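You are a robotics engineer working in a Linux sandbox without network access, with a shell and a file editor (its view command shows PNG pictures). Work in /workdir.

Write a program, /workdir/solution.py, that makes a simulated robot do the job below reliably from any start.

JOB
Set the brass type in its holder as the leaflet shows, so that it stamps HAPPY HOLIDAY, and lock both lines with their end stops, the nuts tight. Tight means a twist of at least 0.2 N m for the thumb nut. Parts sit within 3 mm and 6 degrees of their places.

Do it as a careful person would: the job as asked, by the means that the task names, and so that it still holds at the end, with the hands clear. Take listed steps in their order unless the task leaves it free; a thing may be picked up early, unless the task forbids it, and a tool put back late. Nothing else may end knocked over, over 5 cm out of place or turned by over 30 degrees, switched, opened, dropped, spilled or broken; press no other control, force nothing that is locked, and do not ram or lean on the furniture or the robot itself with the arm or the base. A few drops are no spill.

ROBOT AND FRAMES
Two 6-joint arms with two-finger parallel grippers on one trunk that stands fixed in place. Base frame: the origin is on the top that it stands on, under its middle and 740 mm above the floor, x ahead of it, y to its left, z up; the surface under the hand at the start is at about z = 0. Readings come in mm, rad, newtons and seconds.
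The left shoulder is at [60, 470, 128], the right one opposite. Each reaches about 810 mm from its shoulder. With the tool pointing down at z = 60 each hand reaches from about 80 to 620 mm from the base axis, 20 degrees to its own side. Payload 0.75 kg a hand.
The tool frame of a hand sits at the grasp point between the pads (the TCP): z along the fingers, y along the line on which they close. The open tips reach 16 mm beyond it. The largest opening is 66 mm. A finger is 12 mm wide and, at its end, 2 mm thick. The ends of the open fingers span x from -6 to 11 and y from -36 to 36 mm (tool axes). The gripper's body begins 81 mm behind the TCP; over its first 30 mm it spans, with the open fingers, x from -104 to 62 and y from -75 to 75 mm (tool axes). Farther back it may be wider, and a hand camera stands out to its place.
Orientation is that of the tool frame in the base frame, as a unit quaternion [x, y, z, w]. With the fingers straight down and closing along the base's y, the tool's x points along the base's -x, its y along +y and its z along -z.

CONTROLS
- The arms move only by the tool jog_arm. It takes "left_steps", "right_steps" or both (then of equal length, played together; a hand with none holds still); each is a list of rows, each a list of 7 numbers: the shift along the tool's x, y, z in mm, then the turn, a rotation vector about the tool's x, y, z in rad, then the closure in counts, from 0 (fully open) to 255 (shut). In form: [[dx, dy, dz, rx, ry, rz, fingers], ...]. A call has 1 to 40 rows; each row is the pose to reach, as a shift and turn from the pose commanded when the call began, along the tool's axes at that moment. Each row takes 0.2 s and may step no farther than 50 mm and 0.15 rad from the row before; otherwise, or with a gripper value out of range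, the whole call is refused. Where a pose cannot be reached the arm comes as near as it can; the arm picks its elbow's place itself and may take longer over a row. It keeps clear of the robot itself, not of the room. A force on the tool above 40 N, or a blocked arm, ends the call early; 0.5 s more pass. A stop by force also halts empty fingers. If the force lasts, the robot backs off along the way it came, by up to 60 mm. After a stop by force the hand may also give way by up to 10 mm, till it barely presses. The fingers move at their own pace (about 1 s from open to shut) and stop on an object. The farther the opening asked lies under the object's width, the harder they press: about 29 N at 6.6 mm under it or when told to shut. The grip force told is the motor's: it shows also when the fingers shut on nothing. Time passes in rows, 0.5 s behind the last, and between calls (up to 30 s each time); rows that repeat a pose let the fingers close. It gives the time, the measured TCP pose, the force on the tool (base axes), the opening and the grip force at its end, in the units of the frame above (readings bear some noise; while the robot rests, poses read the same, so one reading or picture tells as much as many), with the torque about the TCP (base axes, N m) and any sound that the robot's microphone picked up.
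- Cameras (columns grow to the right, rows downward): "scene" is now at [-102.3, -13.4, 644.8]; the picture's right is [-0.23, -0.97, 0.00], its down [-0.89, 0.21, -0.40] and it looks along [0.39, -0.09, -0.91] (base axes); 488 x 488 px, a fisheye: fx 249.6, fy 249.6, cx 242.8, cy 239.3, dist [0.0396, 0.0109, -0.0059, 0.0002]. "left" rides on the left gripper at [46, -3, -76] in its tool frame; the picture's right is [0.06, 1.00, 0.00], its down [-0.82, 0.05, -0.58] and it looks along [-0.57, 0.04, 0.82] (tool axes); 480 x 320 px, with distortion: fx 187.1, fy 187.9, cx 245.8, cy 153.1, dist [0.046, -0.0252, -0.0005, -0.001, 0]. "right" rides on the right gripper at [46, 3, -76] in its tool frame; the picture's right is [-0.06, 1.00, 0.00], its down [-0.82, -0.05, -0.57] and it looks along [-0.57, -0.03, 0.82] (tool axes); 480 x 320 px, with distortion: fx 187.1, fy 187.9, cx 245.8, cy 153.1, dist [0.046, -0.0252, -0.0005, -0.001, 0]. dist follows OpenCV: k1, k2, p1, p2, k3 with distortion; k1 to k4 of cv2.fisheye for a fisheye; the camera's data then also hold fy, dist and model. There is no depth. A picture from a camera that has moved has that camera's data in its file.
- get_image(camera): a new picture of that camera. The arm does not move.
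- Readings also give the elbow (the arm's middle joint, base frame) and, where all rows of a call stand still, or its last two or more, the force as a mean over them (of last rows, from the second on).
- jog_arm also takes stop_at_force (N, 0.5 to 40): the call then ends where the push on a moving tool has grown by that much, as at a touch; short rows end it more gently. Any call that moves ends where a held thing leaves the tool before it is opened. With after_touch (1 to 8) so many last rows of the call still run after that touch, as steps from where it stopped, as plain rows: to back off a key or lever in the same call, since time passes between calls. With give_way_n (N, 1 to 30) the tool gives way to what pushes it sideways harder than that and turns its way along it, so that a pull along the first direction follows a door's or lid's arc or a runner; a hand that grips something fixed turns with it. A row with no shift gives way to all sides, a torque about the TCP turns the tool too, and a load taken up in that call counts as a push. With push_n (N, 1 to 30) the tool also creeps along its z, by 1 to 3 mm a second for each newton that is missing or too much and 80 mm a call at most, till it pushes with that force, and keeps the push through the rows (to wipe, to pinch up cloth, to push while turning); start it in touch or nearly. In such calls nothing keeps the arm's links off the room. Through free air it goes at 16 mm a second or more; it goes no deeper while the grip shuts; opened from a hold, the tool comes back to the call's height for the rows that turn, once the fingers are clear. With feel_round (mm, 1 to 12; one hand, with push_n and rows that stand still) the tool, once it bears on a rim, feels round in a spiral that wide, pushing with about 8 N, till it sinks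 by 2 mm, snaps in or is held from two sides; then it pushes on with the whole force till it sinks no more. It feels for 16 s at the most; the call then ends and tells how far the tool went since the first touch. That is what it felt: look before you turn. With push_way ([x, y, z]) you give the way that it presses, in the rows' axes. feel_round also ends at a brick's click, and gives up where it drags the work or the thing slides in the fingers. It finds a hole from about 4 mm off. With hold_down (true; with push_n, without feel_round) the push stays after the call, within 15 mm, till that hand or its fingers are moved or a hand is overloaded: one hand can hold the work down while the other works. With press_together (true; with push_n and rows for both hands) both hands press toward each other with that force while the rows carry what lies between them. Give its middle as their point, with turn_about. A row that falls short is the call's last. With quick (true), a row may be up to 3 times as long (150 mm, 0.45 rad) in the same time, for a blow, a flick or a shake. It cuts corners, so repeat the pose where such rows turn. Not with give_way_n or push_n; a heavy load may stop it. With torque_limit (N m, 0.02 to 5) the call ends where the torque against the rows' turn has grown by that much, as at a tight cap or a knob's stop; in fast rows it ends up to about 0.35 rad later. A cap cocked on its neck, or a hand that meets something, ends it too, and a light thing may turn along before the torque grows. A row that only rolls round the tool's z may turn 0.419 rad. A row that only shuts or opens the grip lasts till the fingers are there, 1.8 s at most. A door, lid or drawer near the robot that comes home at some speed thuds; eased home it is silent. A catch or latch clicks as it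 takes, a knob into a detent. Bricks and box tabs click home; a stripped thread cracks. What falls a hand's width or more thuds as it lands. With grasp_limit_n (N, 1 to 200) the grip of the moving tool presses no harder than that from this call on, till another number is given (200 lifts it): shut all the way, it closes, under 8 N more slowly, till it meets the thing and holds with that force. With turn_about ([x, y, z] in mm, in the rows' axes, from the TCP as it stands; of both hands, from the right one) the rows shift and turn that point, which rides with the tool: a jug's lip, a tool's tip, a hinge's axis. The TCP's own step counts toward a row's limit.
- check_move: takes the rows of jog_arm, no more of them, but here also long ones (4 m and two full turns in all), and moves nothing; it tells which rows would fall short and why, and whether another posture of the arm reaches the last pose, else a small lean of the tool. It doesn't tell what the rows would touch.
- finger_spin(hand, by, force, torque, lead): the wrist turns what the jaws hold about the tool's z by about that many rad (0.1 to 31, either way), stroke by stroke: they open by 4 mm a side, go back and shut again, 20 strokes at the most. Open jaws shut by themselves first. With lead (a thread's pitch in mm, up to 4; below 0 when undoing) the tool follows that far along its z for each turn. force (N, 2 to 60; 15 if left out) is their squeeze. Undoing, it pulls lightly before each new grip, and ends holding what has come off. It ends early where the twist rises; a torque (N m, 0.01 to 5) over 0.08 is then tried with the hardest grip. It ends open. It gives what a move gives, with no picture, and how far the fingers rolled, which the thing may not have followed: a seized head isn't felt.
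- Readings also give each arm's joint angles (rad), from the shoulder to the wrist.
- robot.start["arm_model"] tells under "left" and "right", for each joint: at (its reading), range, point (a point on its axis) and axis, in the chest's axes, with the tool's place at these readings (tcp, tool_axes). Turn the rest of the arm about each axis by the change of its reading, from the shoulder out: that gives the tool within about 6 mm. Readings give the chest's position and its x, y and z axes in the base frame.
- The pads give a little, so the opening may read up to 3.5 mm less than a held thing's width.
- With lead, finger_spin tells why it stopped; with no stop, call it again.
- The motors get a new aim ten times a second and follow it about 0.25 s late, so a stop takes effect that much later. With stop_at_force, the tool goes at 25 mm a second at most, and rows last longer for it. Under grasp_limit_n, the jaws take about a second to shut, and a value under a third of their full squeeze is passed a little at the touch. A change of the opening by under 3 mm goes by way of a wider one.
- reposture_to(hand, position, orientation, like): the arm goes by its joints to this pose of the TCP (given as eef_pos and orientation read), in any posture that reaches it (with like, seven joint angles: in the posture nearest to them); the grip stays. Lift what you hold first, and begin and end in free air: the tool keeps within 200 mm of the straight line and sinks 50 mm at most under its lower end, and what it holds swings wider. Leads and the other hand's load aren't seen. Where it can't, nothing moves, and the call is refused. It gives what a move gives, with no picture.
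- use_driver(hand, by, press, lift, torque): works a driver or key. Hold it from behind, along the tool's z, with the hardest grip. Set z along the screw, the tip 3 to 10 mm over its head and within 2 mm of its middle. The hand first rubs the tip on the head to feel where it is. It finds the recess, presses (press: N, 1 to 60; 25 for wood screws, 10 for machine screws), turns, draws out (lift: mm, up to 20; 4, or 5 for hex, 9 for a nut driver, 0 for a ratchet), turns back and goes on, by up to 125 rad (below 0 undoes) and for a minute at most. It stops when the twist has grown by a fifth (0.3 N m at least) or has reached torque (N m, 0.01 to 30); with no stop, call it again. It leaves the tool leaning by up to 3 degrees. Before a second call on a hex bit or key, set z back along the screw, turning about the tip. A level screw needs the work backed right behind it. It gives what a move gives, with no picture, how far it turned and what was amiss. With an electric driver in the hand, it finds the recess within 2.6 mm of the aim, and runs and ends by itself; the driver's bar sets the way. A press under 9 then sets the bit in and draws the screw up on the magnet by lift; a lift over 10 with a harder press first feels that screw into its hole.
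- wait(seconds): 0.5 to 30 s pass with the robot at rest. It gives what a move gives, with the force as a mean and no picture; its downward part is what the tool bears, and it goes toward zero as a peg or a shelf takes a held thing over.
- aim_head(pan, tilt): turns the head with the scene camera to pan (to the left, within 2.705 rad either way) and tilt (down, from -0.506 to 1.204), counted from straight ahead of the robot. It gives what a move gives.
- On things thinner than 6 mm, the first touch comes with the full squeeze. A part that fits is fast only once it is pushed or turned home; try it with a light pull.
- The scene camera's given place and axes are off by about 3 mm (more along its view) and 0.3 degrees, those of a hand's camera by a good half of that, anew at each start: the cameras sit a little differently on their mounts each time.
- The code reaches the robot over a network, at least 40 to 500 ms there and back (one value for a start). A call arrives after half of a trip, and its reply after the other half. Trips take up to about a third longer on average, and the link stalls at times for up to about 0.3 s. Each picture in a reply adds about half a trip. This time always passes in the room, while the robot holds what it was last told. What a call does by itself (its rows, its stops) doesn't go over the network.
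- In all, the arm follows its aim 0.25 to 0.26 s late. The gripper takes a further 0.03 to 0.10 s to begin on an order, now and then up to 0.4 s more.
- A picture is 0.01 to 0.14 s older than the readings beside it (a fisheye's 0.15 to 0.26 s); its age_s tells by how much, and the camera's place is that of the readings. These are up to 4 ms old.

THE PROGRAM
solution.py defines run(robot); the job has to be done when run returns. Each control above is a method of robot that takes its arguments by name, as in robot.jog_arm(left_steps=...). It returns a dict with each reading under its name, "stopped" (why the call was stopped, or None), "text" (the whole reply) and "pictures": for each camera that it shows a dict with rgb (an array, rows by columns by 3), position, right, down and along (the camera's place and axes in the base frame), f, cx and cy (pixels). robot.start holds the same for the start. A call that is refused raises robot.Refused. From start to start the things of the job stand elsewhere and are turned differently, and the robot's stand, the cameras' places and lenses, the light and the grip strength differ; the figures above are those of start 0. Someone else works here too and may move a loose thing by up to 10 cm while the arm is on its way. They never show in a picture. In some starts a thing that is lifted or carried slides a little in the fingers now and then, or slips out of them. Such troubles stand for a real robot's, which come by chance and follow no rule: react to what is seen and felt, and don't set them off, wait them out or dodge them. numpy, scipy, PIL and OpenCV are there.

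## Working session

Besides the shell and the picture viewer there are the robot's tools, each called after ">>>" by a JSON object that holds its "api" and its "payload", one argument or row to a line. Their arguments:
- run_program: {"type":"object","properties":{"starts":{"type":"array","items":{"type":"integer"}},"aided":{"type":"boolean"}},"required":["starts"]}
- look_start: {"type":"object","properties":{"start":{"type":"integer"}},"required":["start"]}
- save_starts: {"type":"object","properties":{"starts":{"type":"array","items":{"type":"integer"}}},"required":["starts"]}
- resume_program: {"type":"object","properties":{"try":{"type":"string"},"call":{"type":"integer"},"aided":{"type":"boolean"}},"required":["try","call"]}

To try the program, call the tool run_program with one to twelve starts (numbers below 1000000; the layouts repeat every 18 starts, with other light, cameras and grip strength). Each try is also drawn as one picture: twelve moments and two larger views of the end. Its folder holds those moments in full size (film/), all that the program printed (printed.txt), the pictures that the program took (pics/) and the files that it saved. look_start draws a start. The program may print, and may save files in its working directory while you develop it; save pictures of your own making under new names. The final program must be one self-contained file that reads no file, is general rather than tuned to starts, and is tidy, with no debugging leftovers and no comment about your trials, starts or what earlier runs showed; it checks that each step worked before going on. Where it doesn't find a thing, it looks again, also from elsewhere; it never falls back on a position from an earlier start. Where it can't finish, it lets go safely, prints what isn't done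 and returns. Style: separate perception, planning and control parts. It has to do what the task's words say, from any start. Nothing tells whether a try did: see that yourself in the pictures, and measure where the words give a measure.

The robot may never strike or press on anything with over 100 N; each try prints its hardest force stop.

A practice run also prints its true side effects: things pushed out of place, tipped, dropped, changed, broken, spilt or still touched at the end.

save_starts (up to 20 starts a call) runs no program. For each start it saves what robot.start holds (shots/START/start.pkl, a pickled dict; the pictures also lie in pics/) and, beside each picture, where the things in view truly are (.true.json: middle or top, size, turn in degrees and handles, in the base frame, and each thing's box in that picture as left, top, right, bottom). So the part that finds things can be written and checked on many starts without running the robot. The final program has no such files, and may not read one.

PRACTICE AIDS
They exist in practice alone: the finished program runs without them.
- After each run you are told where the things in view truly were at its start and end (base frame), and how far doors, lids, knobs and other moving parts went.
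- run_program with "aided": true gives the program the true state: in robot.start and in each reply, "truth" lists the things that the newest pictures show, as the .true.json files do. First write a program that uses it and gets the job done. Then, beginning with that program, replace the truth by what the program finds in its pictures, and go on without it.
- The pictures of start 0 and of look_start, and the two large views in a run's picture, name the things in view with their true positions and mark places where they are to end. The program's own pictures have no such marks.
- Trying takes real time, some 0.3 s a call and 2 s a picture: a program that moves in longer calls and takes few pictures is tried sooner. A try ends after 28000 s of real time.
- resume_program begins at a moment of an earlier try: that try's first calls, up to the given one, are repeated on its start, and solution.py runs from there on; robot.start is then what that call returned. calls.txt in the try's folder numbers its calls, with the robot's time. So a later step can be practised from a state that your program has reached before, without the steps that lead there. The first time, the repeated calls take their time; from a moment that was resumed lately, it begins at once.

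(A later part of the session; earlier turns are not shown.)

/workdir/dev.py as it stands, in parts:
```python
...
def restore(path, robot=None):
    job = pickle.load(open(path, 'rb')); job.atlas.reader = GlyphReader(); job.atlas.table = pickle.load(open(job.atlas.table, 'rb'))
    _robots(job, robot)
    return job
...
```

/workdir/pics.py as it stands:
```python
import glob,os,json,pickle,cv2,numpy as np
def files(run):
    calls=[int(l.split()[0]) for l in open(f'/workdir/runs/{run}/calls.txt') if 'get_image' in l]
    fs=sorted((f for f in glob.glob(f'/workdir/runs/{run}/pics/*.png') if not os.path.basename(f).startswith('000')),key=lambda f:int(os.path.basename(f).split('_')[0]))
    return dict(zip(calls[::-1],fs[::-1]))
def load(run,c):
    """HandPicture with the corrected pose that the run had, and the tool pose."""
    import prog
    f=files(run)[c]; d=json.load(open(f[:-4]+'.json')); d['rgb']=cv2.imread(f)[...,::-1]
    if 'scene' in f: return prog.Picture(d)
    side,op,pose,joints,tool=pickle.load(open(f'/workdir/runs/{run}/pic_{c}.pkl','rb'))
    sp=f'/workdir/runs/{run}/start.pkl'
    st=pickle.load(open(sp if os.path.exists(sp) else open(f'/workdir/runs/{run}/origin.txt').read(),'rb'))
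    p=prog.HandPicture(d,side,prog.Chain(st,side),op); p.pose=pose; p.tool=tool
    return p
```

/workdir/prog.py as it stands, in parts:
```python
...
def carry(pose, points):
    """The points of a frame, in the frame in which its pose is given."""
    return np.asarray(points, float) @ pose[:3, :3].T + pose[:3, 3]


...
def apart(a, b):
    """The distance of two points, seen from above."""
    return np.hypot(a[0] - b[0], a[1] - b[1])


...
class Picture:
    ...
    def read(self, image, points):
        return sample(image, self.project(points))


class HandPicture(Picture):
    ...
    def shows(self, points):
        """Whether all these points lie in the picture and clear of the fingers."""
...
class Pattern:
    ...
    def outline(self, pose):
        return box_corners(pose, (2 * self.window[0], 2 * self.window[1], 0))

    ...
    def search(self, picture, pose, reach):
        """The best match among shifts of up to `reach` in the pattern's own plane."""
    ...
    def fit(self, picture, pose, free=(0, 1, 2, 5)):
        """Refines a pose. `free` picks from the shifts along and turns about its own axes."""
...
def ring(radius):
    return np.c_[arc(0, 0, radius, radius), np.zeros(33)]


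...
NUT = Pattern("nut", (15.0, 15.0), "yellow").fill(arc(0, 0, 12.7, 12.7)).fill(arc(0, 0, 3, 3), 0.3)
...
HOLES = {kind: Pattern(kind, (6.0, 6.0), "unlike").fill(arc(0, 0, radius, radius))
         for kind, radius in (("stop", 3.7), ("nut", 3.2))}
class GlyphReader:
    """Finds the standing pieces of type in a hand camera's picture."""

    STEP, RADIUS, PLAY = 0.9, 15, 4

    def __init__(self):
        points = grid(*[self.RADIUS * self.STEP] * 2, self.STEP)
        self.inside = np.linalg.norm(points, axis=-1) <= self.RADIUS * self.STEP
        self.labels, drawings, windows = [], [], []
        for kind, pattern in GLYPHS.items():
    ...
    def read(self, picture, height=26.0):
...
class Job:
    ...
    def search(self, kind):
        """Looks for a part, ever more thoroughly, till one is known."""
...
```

View /workdir/v/a.png

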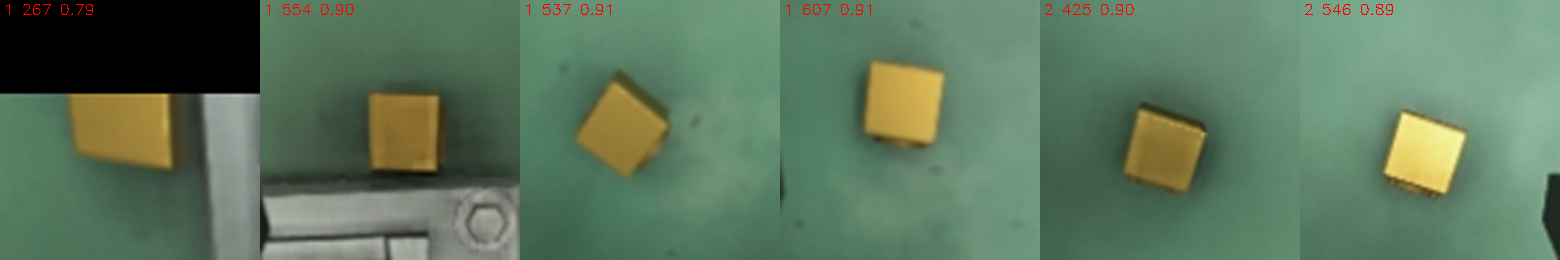

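```bash
cd /workdir; for s in 0 1 2 3 4 5 7 12; do grep -B3 "in the .* hand's way" runs/014_start$s/trace.txt | grep -v "  seen" | sed -E 's/array//g; s/ +/ /g' | cut -c1-170; done; echo; for s in 0 1 2 3 4 5 7 12; do echo $s aside $(grep -c ASIDE runs/014_start$s/trace.txt) picks $(grep -c "] pick" runs/014_start$s/trace.txt) slips $(grep -c "REPLY.*left the tool" runs/014_start$s/trace.txt); done; grep -h "mark stop-set" runs/014_start*/trace.txt | sed -E 's/array//g; s/ +/ /g' | head -30; grep -h "  settle" runs/014_start*/trace.txt | grep "n 6" | sed -E 's/array//g; s/ +/ /g' | shuf -n 24 --random-source=prog.py
```

```text
[322 882s] picture right [290.1 57.3 62.5] yaw -90
[322 882s] mark O 0.97 (([-0.01, -0.01]), '0.0')
[323 885s] go z 47.7 miss(holder axes) [-0.62 -0.42 -2.57] [ 0.14 0.03 -0.2 ] F [-5.8, -11.5, -2.3] op 21.1
[329 895s] MISHAP something is in the right hand's way
--
[370 1004s] picture right [289.7 56.5 55.8] yaw -90
[370 1004s] mark O 0.96 (([-0.02, 0.01]), '-0.0')
[371 1007s] go z 48.8 miss(holder axes) [-1.89 0.05 4.95] [ 0.5 -0.02 0.2 ] F [3.4, 6.8, -2.5] op 21.3
[377 1019s] MISHAP something is in the right hand's way
[90 361s] picture left [392.9 35. 52.1] yaw 90
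[90 361s] mark * 0.98 (([-0.08, -0.21]), '0.0')
[91 363s] go z 46.4 miss(holder axes) [-1.6 -0.4 0.85] [ 0.32 0.02 -0.01] F [4.2, -5.6, 0.6] op 21.2
[97 373s] MISHAP something is in the left hand's way

0 aside 1 picks 7 slips 0
1 aside 1 picks 18 slips 3
2 aside 0 picks 16 slips 1
3 aside 5 picks 31 slips 0
4 aside 0 picks 10 slips 0
5 aside 0 picks 27 slips 0
7 aside 0 picks 19 slips 0
12 aside 4 picks 31 slips 1
[734 1848s] mark stop-set 0.72 (([-0.97, -0.25]), '-0.5')
[795 1964s] mark stop-set 0.71 (([-0.14, 0.15]), '0.1')
[1029 2513s] mark stop-set 0.32 None
[1029 2513s] mark stop-set 0.15 None
[1031 2518s] mark stop-set 0.30 None
[1031 2518s] mark stop-set 0.06 None
[1034 2528s] mark stop-set 0.15 None
[1034 2528s] mark stop-set 0.08 None
[1036 2537s] mark stop-set 0.36 None
[1039 2547s] mark stop-set 0.39 None
[708 1855s] mark stop-set 0.71 (([-1.05, -0.68]), '-0.9')
[888 2361s] mark stop-set 0.72 (([-0.95, -0.9 ]), '-0.5')
[1073 2848s] mark stop-set 0.12 None
[1075 2852s] mark stop-set 0.37 None
[1075 2852s] mark stop-set 0.10 None
[1078 2862s] mark stop-set 0.36 None
[1078 2862s] mark stop-set 0.28 None
[1081 2873s] mark stop-set 0.35 None
[1084 2884s] mark stop-set 0.38 None
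[524 1385s] mark stop-set 0.65 (([-2.06, -0.7 ]), '-0.9')
[801 2291s] mark stop-set 0.68 (([-1.57, -0.76]), '-0.7')
[998 2818s] mark stop-set 0.33 None
[998 2818s] mark stop-set 0.14 None
[1000 2823s] mark stop-set 0.30 None
[1000 2823s] mark stop-set 0.08 None
[1003 2835s] mark stop-set 0.18 None
[1003 2835s] mark stop-set 0.09 None
[1005 2844s] mark stop-set 0.35 None
[1008 2855s] mark stop-set 0.37 None
[408 1148s] settle [-1.16 0.92 0.52] -> [-0.26 -0.61 0.81] [0.41 0.36 0. ] n 6
[181 556s] settle [-0.85 -1.9 6.62] -> [-0.8 -0.39 0.51] [-0.07 0.42 0. ] n 6
[466 1228s] settle [-0.01 1.4 -1.75] -> [ 0.02 -0.71 -1.13] [-0.65 -0.39 -0.1 ] n 6
[332 951s] settle [ 1.76 -0.41 1.65] -> [ 0.03 -0.32 0.8 ] [-0.02 0.48 -0.01] n 6
[159 512s] settle [-0.35 1.7 1.35] -> [ 0.25 -0.02 -0.51] [ 0.08 -0.21 0.05] n 6
[186 628s] settle [-0.06 1.89 -0.12] -> [-0.08 -0.51 -0.32] [-0.44 0.05 0.16] n 6
[290 810s] settle [-1. -1.58 -0.43] -> [-0.65 -1.57 -1.42] [ 0.38 -0.1 0.02] n 6
[437 1206s] settle [0.52 0.82 1.48] -> [ 0.2 -0.7 0.26] [0.44 0.56 0.22] n 6
[111 449s] settle [-0.06 1.15 1.11] -> [ 0.91 -1.38 -0.18] [-0.43 0.07 -0.05] n 6
[509 1293s] settle [-0.44 1.33 0.35] -> [-0.3 -0.84 0.54] [-0.27 0.6 0.09] n 6
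[481 1295s] settle [ 0.48 -2.4 5.25] -> [-0.42 -0.53 2.01] [ 0.14 0.51 -0.02] n 6
[701 1843s] settle [ 1.94 -2.29 1.69] -> [-0.01 0.55 0.89] [0.05 0.19 0.51] n 6
[294 892s] settle [-0.92 2.05 -1.29] -> [-0.46 0.9 0.04] [-0.13 -0.26 -0.32] n 6
[217 642s] settle [ 1.07 -1.13 3.42] -> [-0.23 -0.24 -0.58] [ 0.36 -0.21 0.42] n 6
[565 1427s] settle [1.05 1.1 0.59] -> [ 0.04 -0.85 0.16] [-0.67 0.46 -0.12] n 6
[788 1952s] settle [ 1.03 -1.61 1.9 ] -> [ 0.55 -1.01 0.5 ] [-0.15 0.34 -0.11] n 6
[260 815s] settle [-0.84 1.12 1.52] -> [-0.66 0.41 0.03] [0.1 0.21 0.05] n 6
[228 664s] settle [-0.64 -1.05 0.61] -> [-0.32 -0.86 -0.03] [-0.1 0. 0.06] n 6
[105 404s] settle [0.21 0.88 2.23] -> [-0.6 0.69 0.46] [-0.04 0.31 -0.08] n 6
[150 476s] settle [-0.05 0.92 2.29] -> [ 0.67 -1.15 -0.64] [ 0.04 0.16 -0.13] n 6
[819 2330s] settle [ 0.53 -1.36 2.15] -> [-0. -0.22 0.19] [ 0.58 -0.3 0.12] n 6
[115 459s] settle [0.06 0.88 1.73] -> [ 0.34 -0.47 -0.09] [-0.32 -0.15 0.07] n 6
[279 800s] settle [0.93 0.34 0.62] -> [-0.75 -0.37 0.58] [0.22 0.43 0.01] n 6
[359 949s] settle [-1.08 1.01 1.23] -> [-0.37 -0.05 0.92] [-0.25 0.24 0.19] n 6
```

```bash
cd /workdir; cat > t29.py <<'E'
import pickle,sys,glob,json
from prog import *
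import pics,dev
np.set_printoptions(suppress=True,linewidth=200,precision=2)
def hole(p,pose):
    face = np.median(p.read(p.rgb, carry(pose, ring(7))), 0)
    p.channel["unlike"] = np.minimum(np.linalg.norm(np.log(p.rgb / face), axis=-1), 0.6)
    m=HOLES['nut'].fit(p,HOLES['nut'].search(p,pose,3).pose,(0,1))
    c=p.read(p.channel['unlike'],carry(m.pose,ring(1.5))).mean()
    return m.score,apart(m.pose[:3,3],pose[:3,3]),c
for s in (0,1,2,3,4,5,7,12):
    run='014_start%d'%s
    cks=sorted(int(f.split('_')[-1][:-4]) for f in glob.glob(f'runs/{run}/ck_*.pkl'))
    ck=max(c for c in cks if c<(760 if s in(1,2) else 300)); job=dev.restore(f'runs/{run}/ck_{ck}.pkl')
    for part in job.atlas.parts:
        if part.kind!='nut': continue
        out=[]
        for c,f in sorted(pics.files(run).items()):
            if 'scene' in f or c>ck: continue
            side,op,pose,joints,tool=pickle.load(open(f'runs/{run}/pic_{c}.pkl','rb'))
            if np.linalg.norm(pose[:3,3]-part.state[:3])>200: continue
            p=pics.load(run,c)
            if not p.shows(NUT.outline(part.pose)): continue
            m=NUT.fit(p,NUT.search(p,part.pose,15).pose,free=(0,1))
            if m.score>.8: out.append('%.2f/%.2f/%.1f/%.2f'%(m.score,*hole(p,m.pose)))
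        print(s,part.state[:3].round(),out[:6])
E
python3 t29.py
```

```text
0 [ 28. 132.  12.] ['0.99/0.84/0.4/0.60', '0.98/0.93/0.2/0.60']
0 [  64. -192.   12.] ['0.99/0.90/0.2/0.60']
1 [202.  94.  11.] ['0.98/0.97/0.4/0.60', '0.99/0.93/0.2/0.60', '0.99/0.93/0.2/0.60', '0.99/0.86/0.3/0.60', '0.98/0.91/0.4/0.60', '0.88/0.85/0.2/0.60']
1 [111.  82.  11.] ['0.94/0.92/0.6/0.60', '0.99/0.96/0.3/0.60', '0.99/0.88/0.4/0.60', '0.98/0.90/0.4/0.60', '0.99/0.92/0.1/0.60', '0.99/0.92/0.1/0.60']
1 [448.   8.  12.] ['0.89/-0.14/3.9/0.03', '0.90/0.25/4.3/0.08']
1 [573. 330.  12.] ['0.91/-0.27/3.4/0.04', '0.91/-0.13/4.2/0.09']
2 [208. -20.  12.] ['0.99/0.90/0.2/0.60', '0.99/0.93/0.2/0.60', '0.99/0.78/0.3/0.60', '0.99/0.92/0.3/0.60']
2 [219.  95.  12.] ['0.99/0.90/0.3/0.60', '0.99/0.90/0.2/0.60', '0.86/0.82/0.3/0.60']
2 [ 230. -315.   12.] ['0.90/0.35/3.2/0.10', '0.89/-0.01/4.2/0.14']
3 [183. 205.  12.] ['0.99/0.91/0.2/0.60']
3 [185. -88.  12.] ['1.00/0.93/0.2/0.60']
4 [ 435. -177.   12.] ['0.92/-0.16/4.2/0.08']
4 [ 93. 141.  12.] ['0.99/0.90/0.1/0.60', '0.99/0.91/0.2/0.60']
4 [85. 13. 12.] ['0.99/0.86/0.4/0.60']
5 [157. 190.  12.] ['0.99/0.89/0.3/0.60', '0.99/0.90/0.3/0.60', '0.98/0.85/0.2/0.60']
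5 [118. -88.  12.] ['0.99/0.90/0.1/0.60']
7 [131. 176.  12.] ['0.98/0.93/0.2/0.60']
7 [ 167. -159.   12.] ['0.98/0.86/0.1/0.60']
12 [286.   3.  11.] ['0.98/0.91/0.3/0.60', '0.99/0.98/0.3/0.60', '0.99/0.97/0.3/0.60']
12 [114.  18.  12.] ['0.99/0.90/0.4/0.60']
```

```bash
cd /workdir; for s in 3 5 12; do echo == $s; grep -E "pick [a-z]+ (stop|nut)|mark (stop|nut) |inserted|ASIDE|MISHAP|tight" runs/014_start$s/trace.txt | awk '/pick/{f=1} f' | sed -E 's/array//g; s/ +/ /g; s/standing//' | cut -c1-110; done; grep -B1 -A1 ASIDE runs/014_start{1,3,12}/trace.txt | grep mark | sed -E 's/array//g; s/ +/ /g'
```

```text
== 3
[658 1732s] pick left stop  [209. 9.7 9.6] yaw -171 tilt 0 gap 7 cost 0.0 final
[667 1755s] mark stop 0.83 (([0.36, 0.07]), '-0.0')
[669 1764s] mark stop 0.93 (([-1.81, -0.32]), '0.0')
[669 1764s] inserted None
[669 1764s] ASIDE
[679 1783s] pick left stop  [440.4 220. 10. ] yaw 91 tilt 0 gap 7 cost 0.0 final
[691 1814s] mark stop 0.80 (([-1.21, -0.03]), '-0.0')
[694 1830s] mark stop 0.92 (([ 0.03, -0.16]), '0.0')
[703 1848s] inserted 0.05274379070307589
[708 1855s] pick left stop  [175.8 65.6 9.8] yaw -161 tilt 0 gap 7 cost 0.0 final
[717 1875s] mark stop 0.56 None
[718 1877s] MISHAP stop is not between the fingers as it should be
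[754 1997s] pick left stop  [175.7 65.2 10. ] yaw -160 tilt 0 gap 4 cost 0.9 final
[767 2027s] mark stop 0.51 None
[768 2028s] MISHAP stop is not between the fingers as it should be
[804 2146s] pick left stop  [175. 65. 10.] yaw -160 tilt 0 gap 7 cost 1.5 final
[812 2167s] mark stop 0.45 None
[813 2168s] MISHAP stop is not between the fingers as it should be
[836 2233s] pick left stop  [175.2 65.3 10. ] yaw -160 tilt 0 gap 4 cost 0.9 final
[849 2260s] mark stop 0.72 (([-0.34, -0. ]), '-0.0')
[851 2269s] mark stop 0.70 (([0.79, 0.17]), '-0.0')
[851 2269s] inserted None
[851 2269s] ASIDE
[862 2299s] pick left stop  [139.1 138.5 10. ] yaw 90 tilt 0 gap 7 cost 1.5 final
[874 2330s] mark stop 0.80 (([-0.92, -0.22]), '0.0')
[877 2341s] mark stop 0.93 (([0.12, 0.1 ]), '0.0')
[883 2354s] inserted -0.6652527484589363
[888 2361s] pick left nut  [183. 205.6 12. ] yaw -0 tilt 0 gap 7 cost 0.0 final
[896 2377s] mark nut 0.87 (([-0.23, 0.04]), '0.0')
[898 2382s] mark nut 0.84 (([ 0.39, -0.13]), '0.0')
[904 2394s] inserted 1.4336711149242234
[957 2536s] tight True
[961 2542s] mark nut 0.92 (([-0.19, -0.44]), '-0.0')
[961 2542s] pick left nut  [184.7 -88.2 11.9] yaw -0 tilt 0 gap 7 cost 0.0 final
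[971 2562s] mark nut 0.47 None
[972 2563s] MISHAP nut is not between the fingers as it should be
[989 2624s] pick left nut  [184.6 -88.1 12. ] yaw -0 tilt 0 gap 7 cost 0.0 final
[1000 2659s] mark nut 0.82 (([-0.04, 0.07]), '-0.0')
[1003 2669s] mark nut 0.87 (([-0.24, -0.49]), '0.0')
[1007 2678s] inserted 0.3506770113370372
[1063 2832s] tight True
[1067 2837s] mark nut 0.91 (([-0.1, -0.2]), '-0.0')
[1073 2848s] mark nut 0.94 (([ 0.27, -0.6 ]), '-0.0')
[1075 2852s] mark nut 0.84 (([-0.09, 0.4 ]), '-0.0')
== 5
[503 1340s] pick left stop  [179.5 -2.3 10. ] yaw -82 tilt 0 gap 7 cost 0.0 final
[513 1360s] mark stop 0.83 (([ 0.3 , -0.63]), '0.0')
[515 1367s] mark stop 0.87 (([-0.21, 0.06]), '-0.0')
[519 1377s] inserted -0.6155711803677661
[524 1385s] pick left stop  [205.9 131.7 9.9] yaw 17 tilt 0 gap 7 cost 0.0 final
[534 1410s] mark stop 0.68 None
[535 1412s] MISHAP stop is not between the fingers as it should be
[555 1481s] MISHAP the right arm stopped: out of reach
[558 1495s] MISHAP the right arm stopped: out of reach
[561 1509s] MISHAP the right arm stopped: out of reach
[566 1531s] MISHAP the left arm stopped: out of reach
[568 1534s] MISHAP the left arm stopped: out of reach
[570 1536s] MISHAP the left arm stopped: out of reach
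[577 1553s] pick left stop  [205.9 131.7 10. ] yaw 17 tilt 0 gap 7 cost 0.0 final
[585 1575s] mark stop 0.55 None
[586 1577s] MISHAP stop is not between the fingers as it should be
[607 1654s] MISHAP the right arm stopped: out of reach
[609 1656s] MISHAP the right arm stopped: out of reach
[616 1681s] MISHAP the left arm stopped: out of reach
[620 1698s] MISHAP the left arm stopped: out of reach
[623 1712s] MISHAP the left arm stopped: out of reach
[640 1780s] pick left stop  [205.9 131.4 10. ] yaw 17 tilt 0 gap 7 cost 1.5 final
[648 1799s] mark stop 0.70 None
[649 1801s] MISHAP stop is not between the fingers as it should be
[669 1867s] MISHAP the right arm stopped: out of reach
[672 1881s] MISHAP the right arm stopped: out of reach
[675 1896s] MISHAP the right arm stopped: out of reach
[695 1968s] MISHAP the right arm stopped: out of reach
[698 1982s] MISHAP the right arm stopped: out of reach
[701 1996s] MISHAP the right arm stopped: out of reach
[713 2043s] pick left stop  [155.9 150.7 10. ] yaw 16 tilt 0 gap 7 cost 1.5 final
[722 2067s] mark stop 0.53 None
[723 2069s] MISHAP stop is not between the fingers as it should be
[745 2128s] pick left stop  [155.8 151. 10. ] yaw 17 tilt 0 gap 4 cost 0.9 relay [200. 260. 10.] yaw -60
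[752 2147s] mark stop 0.70 (([ 0.29, -0.44]), '-0.0')
[761 2168s] MISHAP no way to bring stop to its place
[778 2245s] pick left stop  [198.8 261.3 10. ] yaw -60 tilt 0 gap 7 cost 0.0 final
[787 2263s] mark stop 0.87 (([ 0.19, -0.07]), '-0.0')
[789 2268s] mark stop 0.88 (([-0.17, -0.44]), '-0.0')
[796 2283s] inserted -0.21571722564933893
[801 2291s] pick left nut  [156.9 189.9 11.4] yaw -0 tilt 0 gap 7 cost 0.0 final
[810 2310s] mark nut 0.83 (([-0. , -0.5]), '0.0')
[812 2316s] mark nut 0.85 (([ 0.17, -0.38]), '-0.0')
[820 2332s] inserted 0.244933161760013
[878 2494s] tight True
[882 2500s] mark nut 0.87 (([-0.55, -0.35]), '-0.0')
[882 2500s] pick left nut  [118.5 -88.2 12. ] yaw -0 tilt 0 gap 7 cost 0.0 final
[896 2528s] mark nut 0.44 None
[897 2530s] MISHAP nut is not between the fingers as it should be
[913 2589s] pick left nut  [118.3 -88.2 12. ] yaw -0 tilt 0 gap 7 cost 0.0 final
[925 2627s] mark nut 0.80 (([-0.08, -0.57]), '0.0')
[927 2635s] mark nut 0.84 (([0.22, 0.51]), '-0.0')
[932 2646s] inserted 0.7390902245734949
[988 2800s] tight True
[992 2806s] mark nut 0.85 (([-0.49, 0. ]), '0.0')
[998 2818s] mark nut 0.91 (([ 0.13, -0.49]), '0.0')
[998 2818s] mark nut 0.88 (([-0. , -0.09]), '0.0')
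== 12
[666 1705s] pick left stop  [224.6 63.8 10. ] yaw 20 tilt 0 gap 7 cost 0.0 final
[676 1725s] mark stop 0.73 (([-0.02, 0.63]), '0.0')
[678 1734s] mark stop 0.95 (([-0.64, -0.49]), '0.0')
[678 1734s] inserted None
[678 1734s] ASIDE
[688 1755s] pick left stop  [500.9 160.3 10. ] yaw -30 tilt 0 gap 7 cost 0.0 final
[699 1774s] mark stop 0.84 (([0.68, 0.3 ]), '0.0')
[701 1782s] mark stop 0.93 (([-1.32, -0.18]), '-0.0')
[701 1782s] inserted None
[701 1782s] ASIDE
[711 1803s] pick left stop  [500.2 160.5 10. ] yaw -30 tilt 0 gap 7 cost 0.0 final
[719 1818s] mark stop 0.86 (([0.67, 0.32]), '-0.0')
[721 1825s] mark stop 0.93 (([-0.47, -0.11]), '0.0')
[729 1841s] inserted -0.16911712001341428
[734 1848s] pick left stop  [125.7 -83.3 10. ] yaw -42 tilt 0 gap 7 cost 0.0 final
[745 1870s] mark stop 0.79 (([-1.06, 0.1 ]), '0.0')
[747 1877s] mark stop 0.93 (([-0.01, 0.08]), '0.0')
[758 1897s] mark stop 0.96 (([-1.19, 0.06]), '0.0')
[758 1897s] inserted None
[758 1897s] ASIDE
[768 1916s] pick left stop  [240.9 158.3 10. ] yaw -60 tilt 0 gap 7 cost 0.0 final
[779 1934s] mark stop 0.90 (([-0.14, 0.4 ]), '0.0')
[781 1940s] mark stop 0.94 (([ 0.05, -0.23]), '0.0')
[790 1957s] inserted -0.08295080372625563
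[795 1964s] pick left nut  [115.1 17. 11.5] yaw -0 tilt 0 gap 7 cost 0.0 final
[807 1987s] mark nut 0.65 None
[808 1988s] MISHAP nut is not between the fingers as it should be
[822 2036s] pick left nut  [285.7 3.9 11.2] yaw 0 tilt 0 gap 7 cost 0.0 final
[834 2064s] mark nut 0.85 (([0.17, 0.67]), '0.0')
[836 2072s] mark nut 0.83 (([-0.15, -0.19]), '0.0')
[839 2078s] inserted 1.2294116314357098
[886 2189s] tight False
[915 2254s] tight True
[919 2259s] mark nut 0.91 (([-0.27, -0.61]), '0.0')
[923 2271s] pick left nut  [114.1 18.2 12. ] yaw -0 tilt 0 gap 4 cost 0.9 final
[932 2292s] mark nut 0.79 (([-0.97, -0.24]), '0.0')
[934 2300s] mark nut 0.86 (([-0.16, 0.09]), '0.0')
[938 2308s] inserted 1.730006620326666
[996 2454s] tight False
[1017 2489s] tight True
[1021 2494s] mark nut 0.92 (([ 0.46, -0.82]), '0.0')
[1029 2513s] mark nut 0.94 (([ 0.16, -0.72]), '-0.0')
[1029 2513s] mark nut 0.91 (([ 0.18, -0.42]), '-0.0')
```

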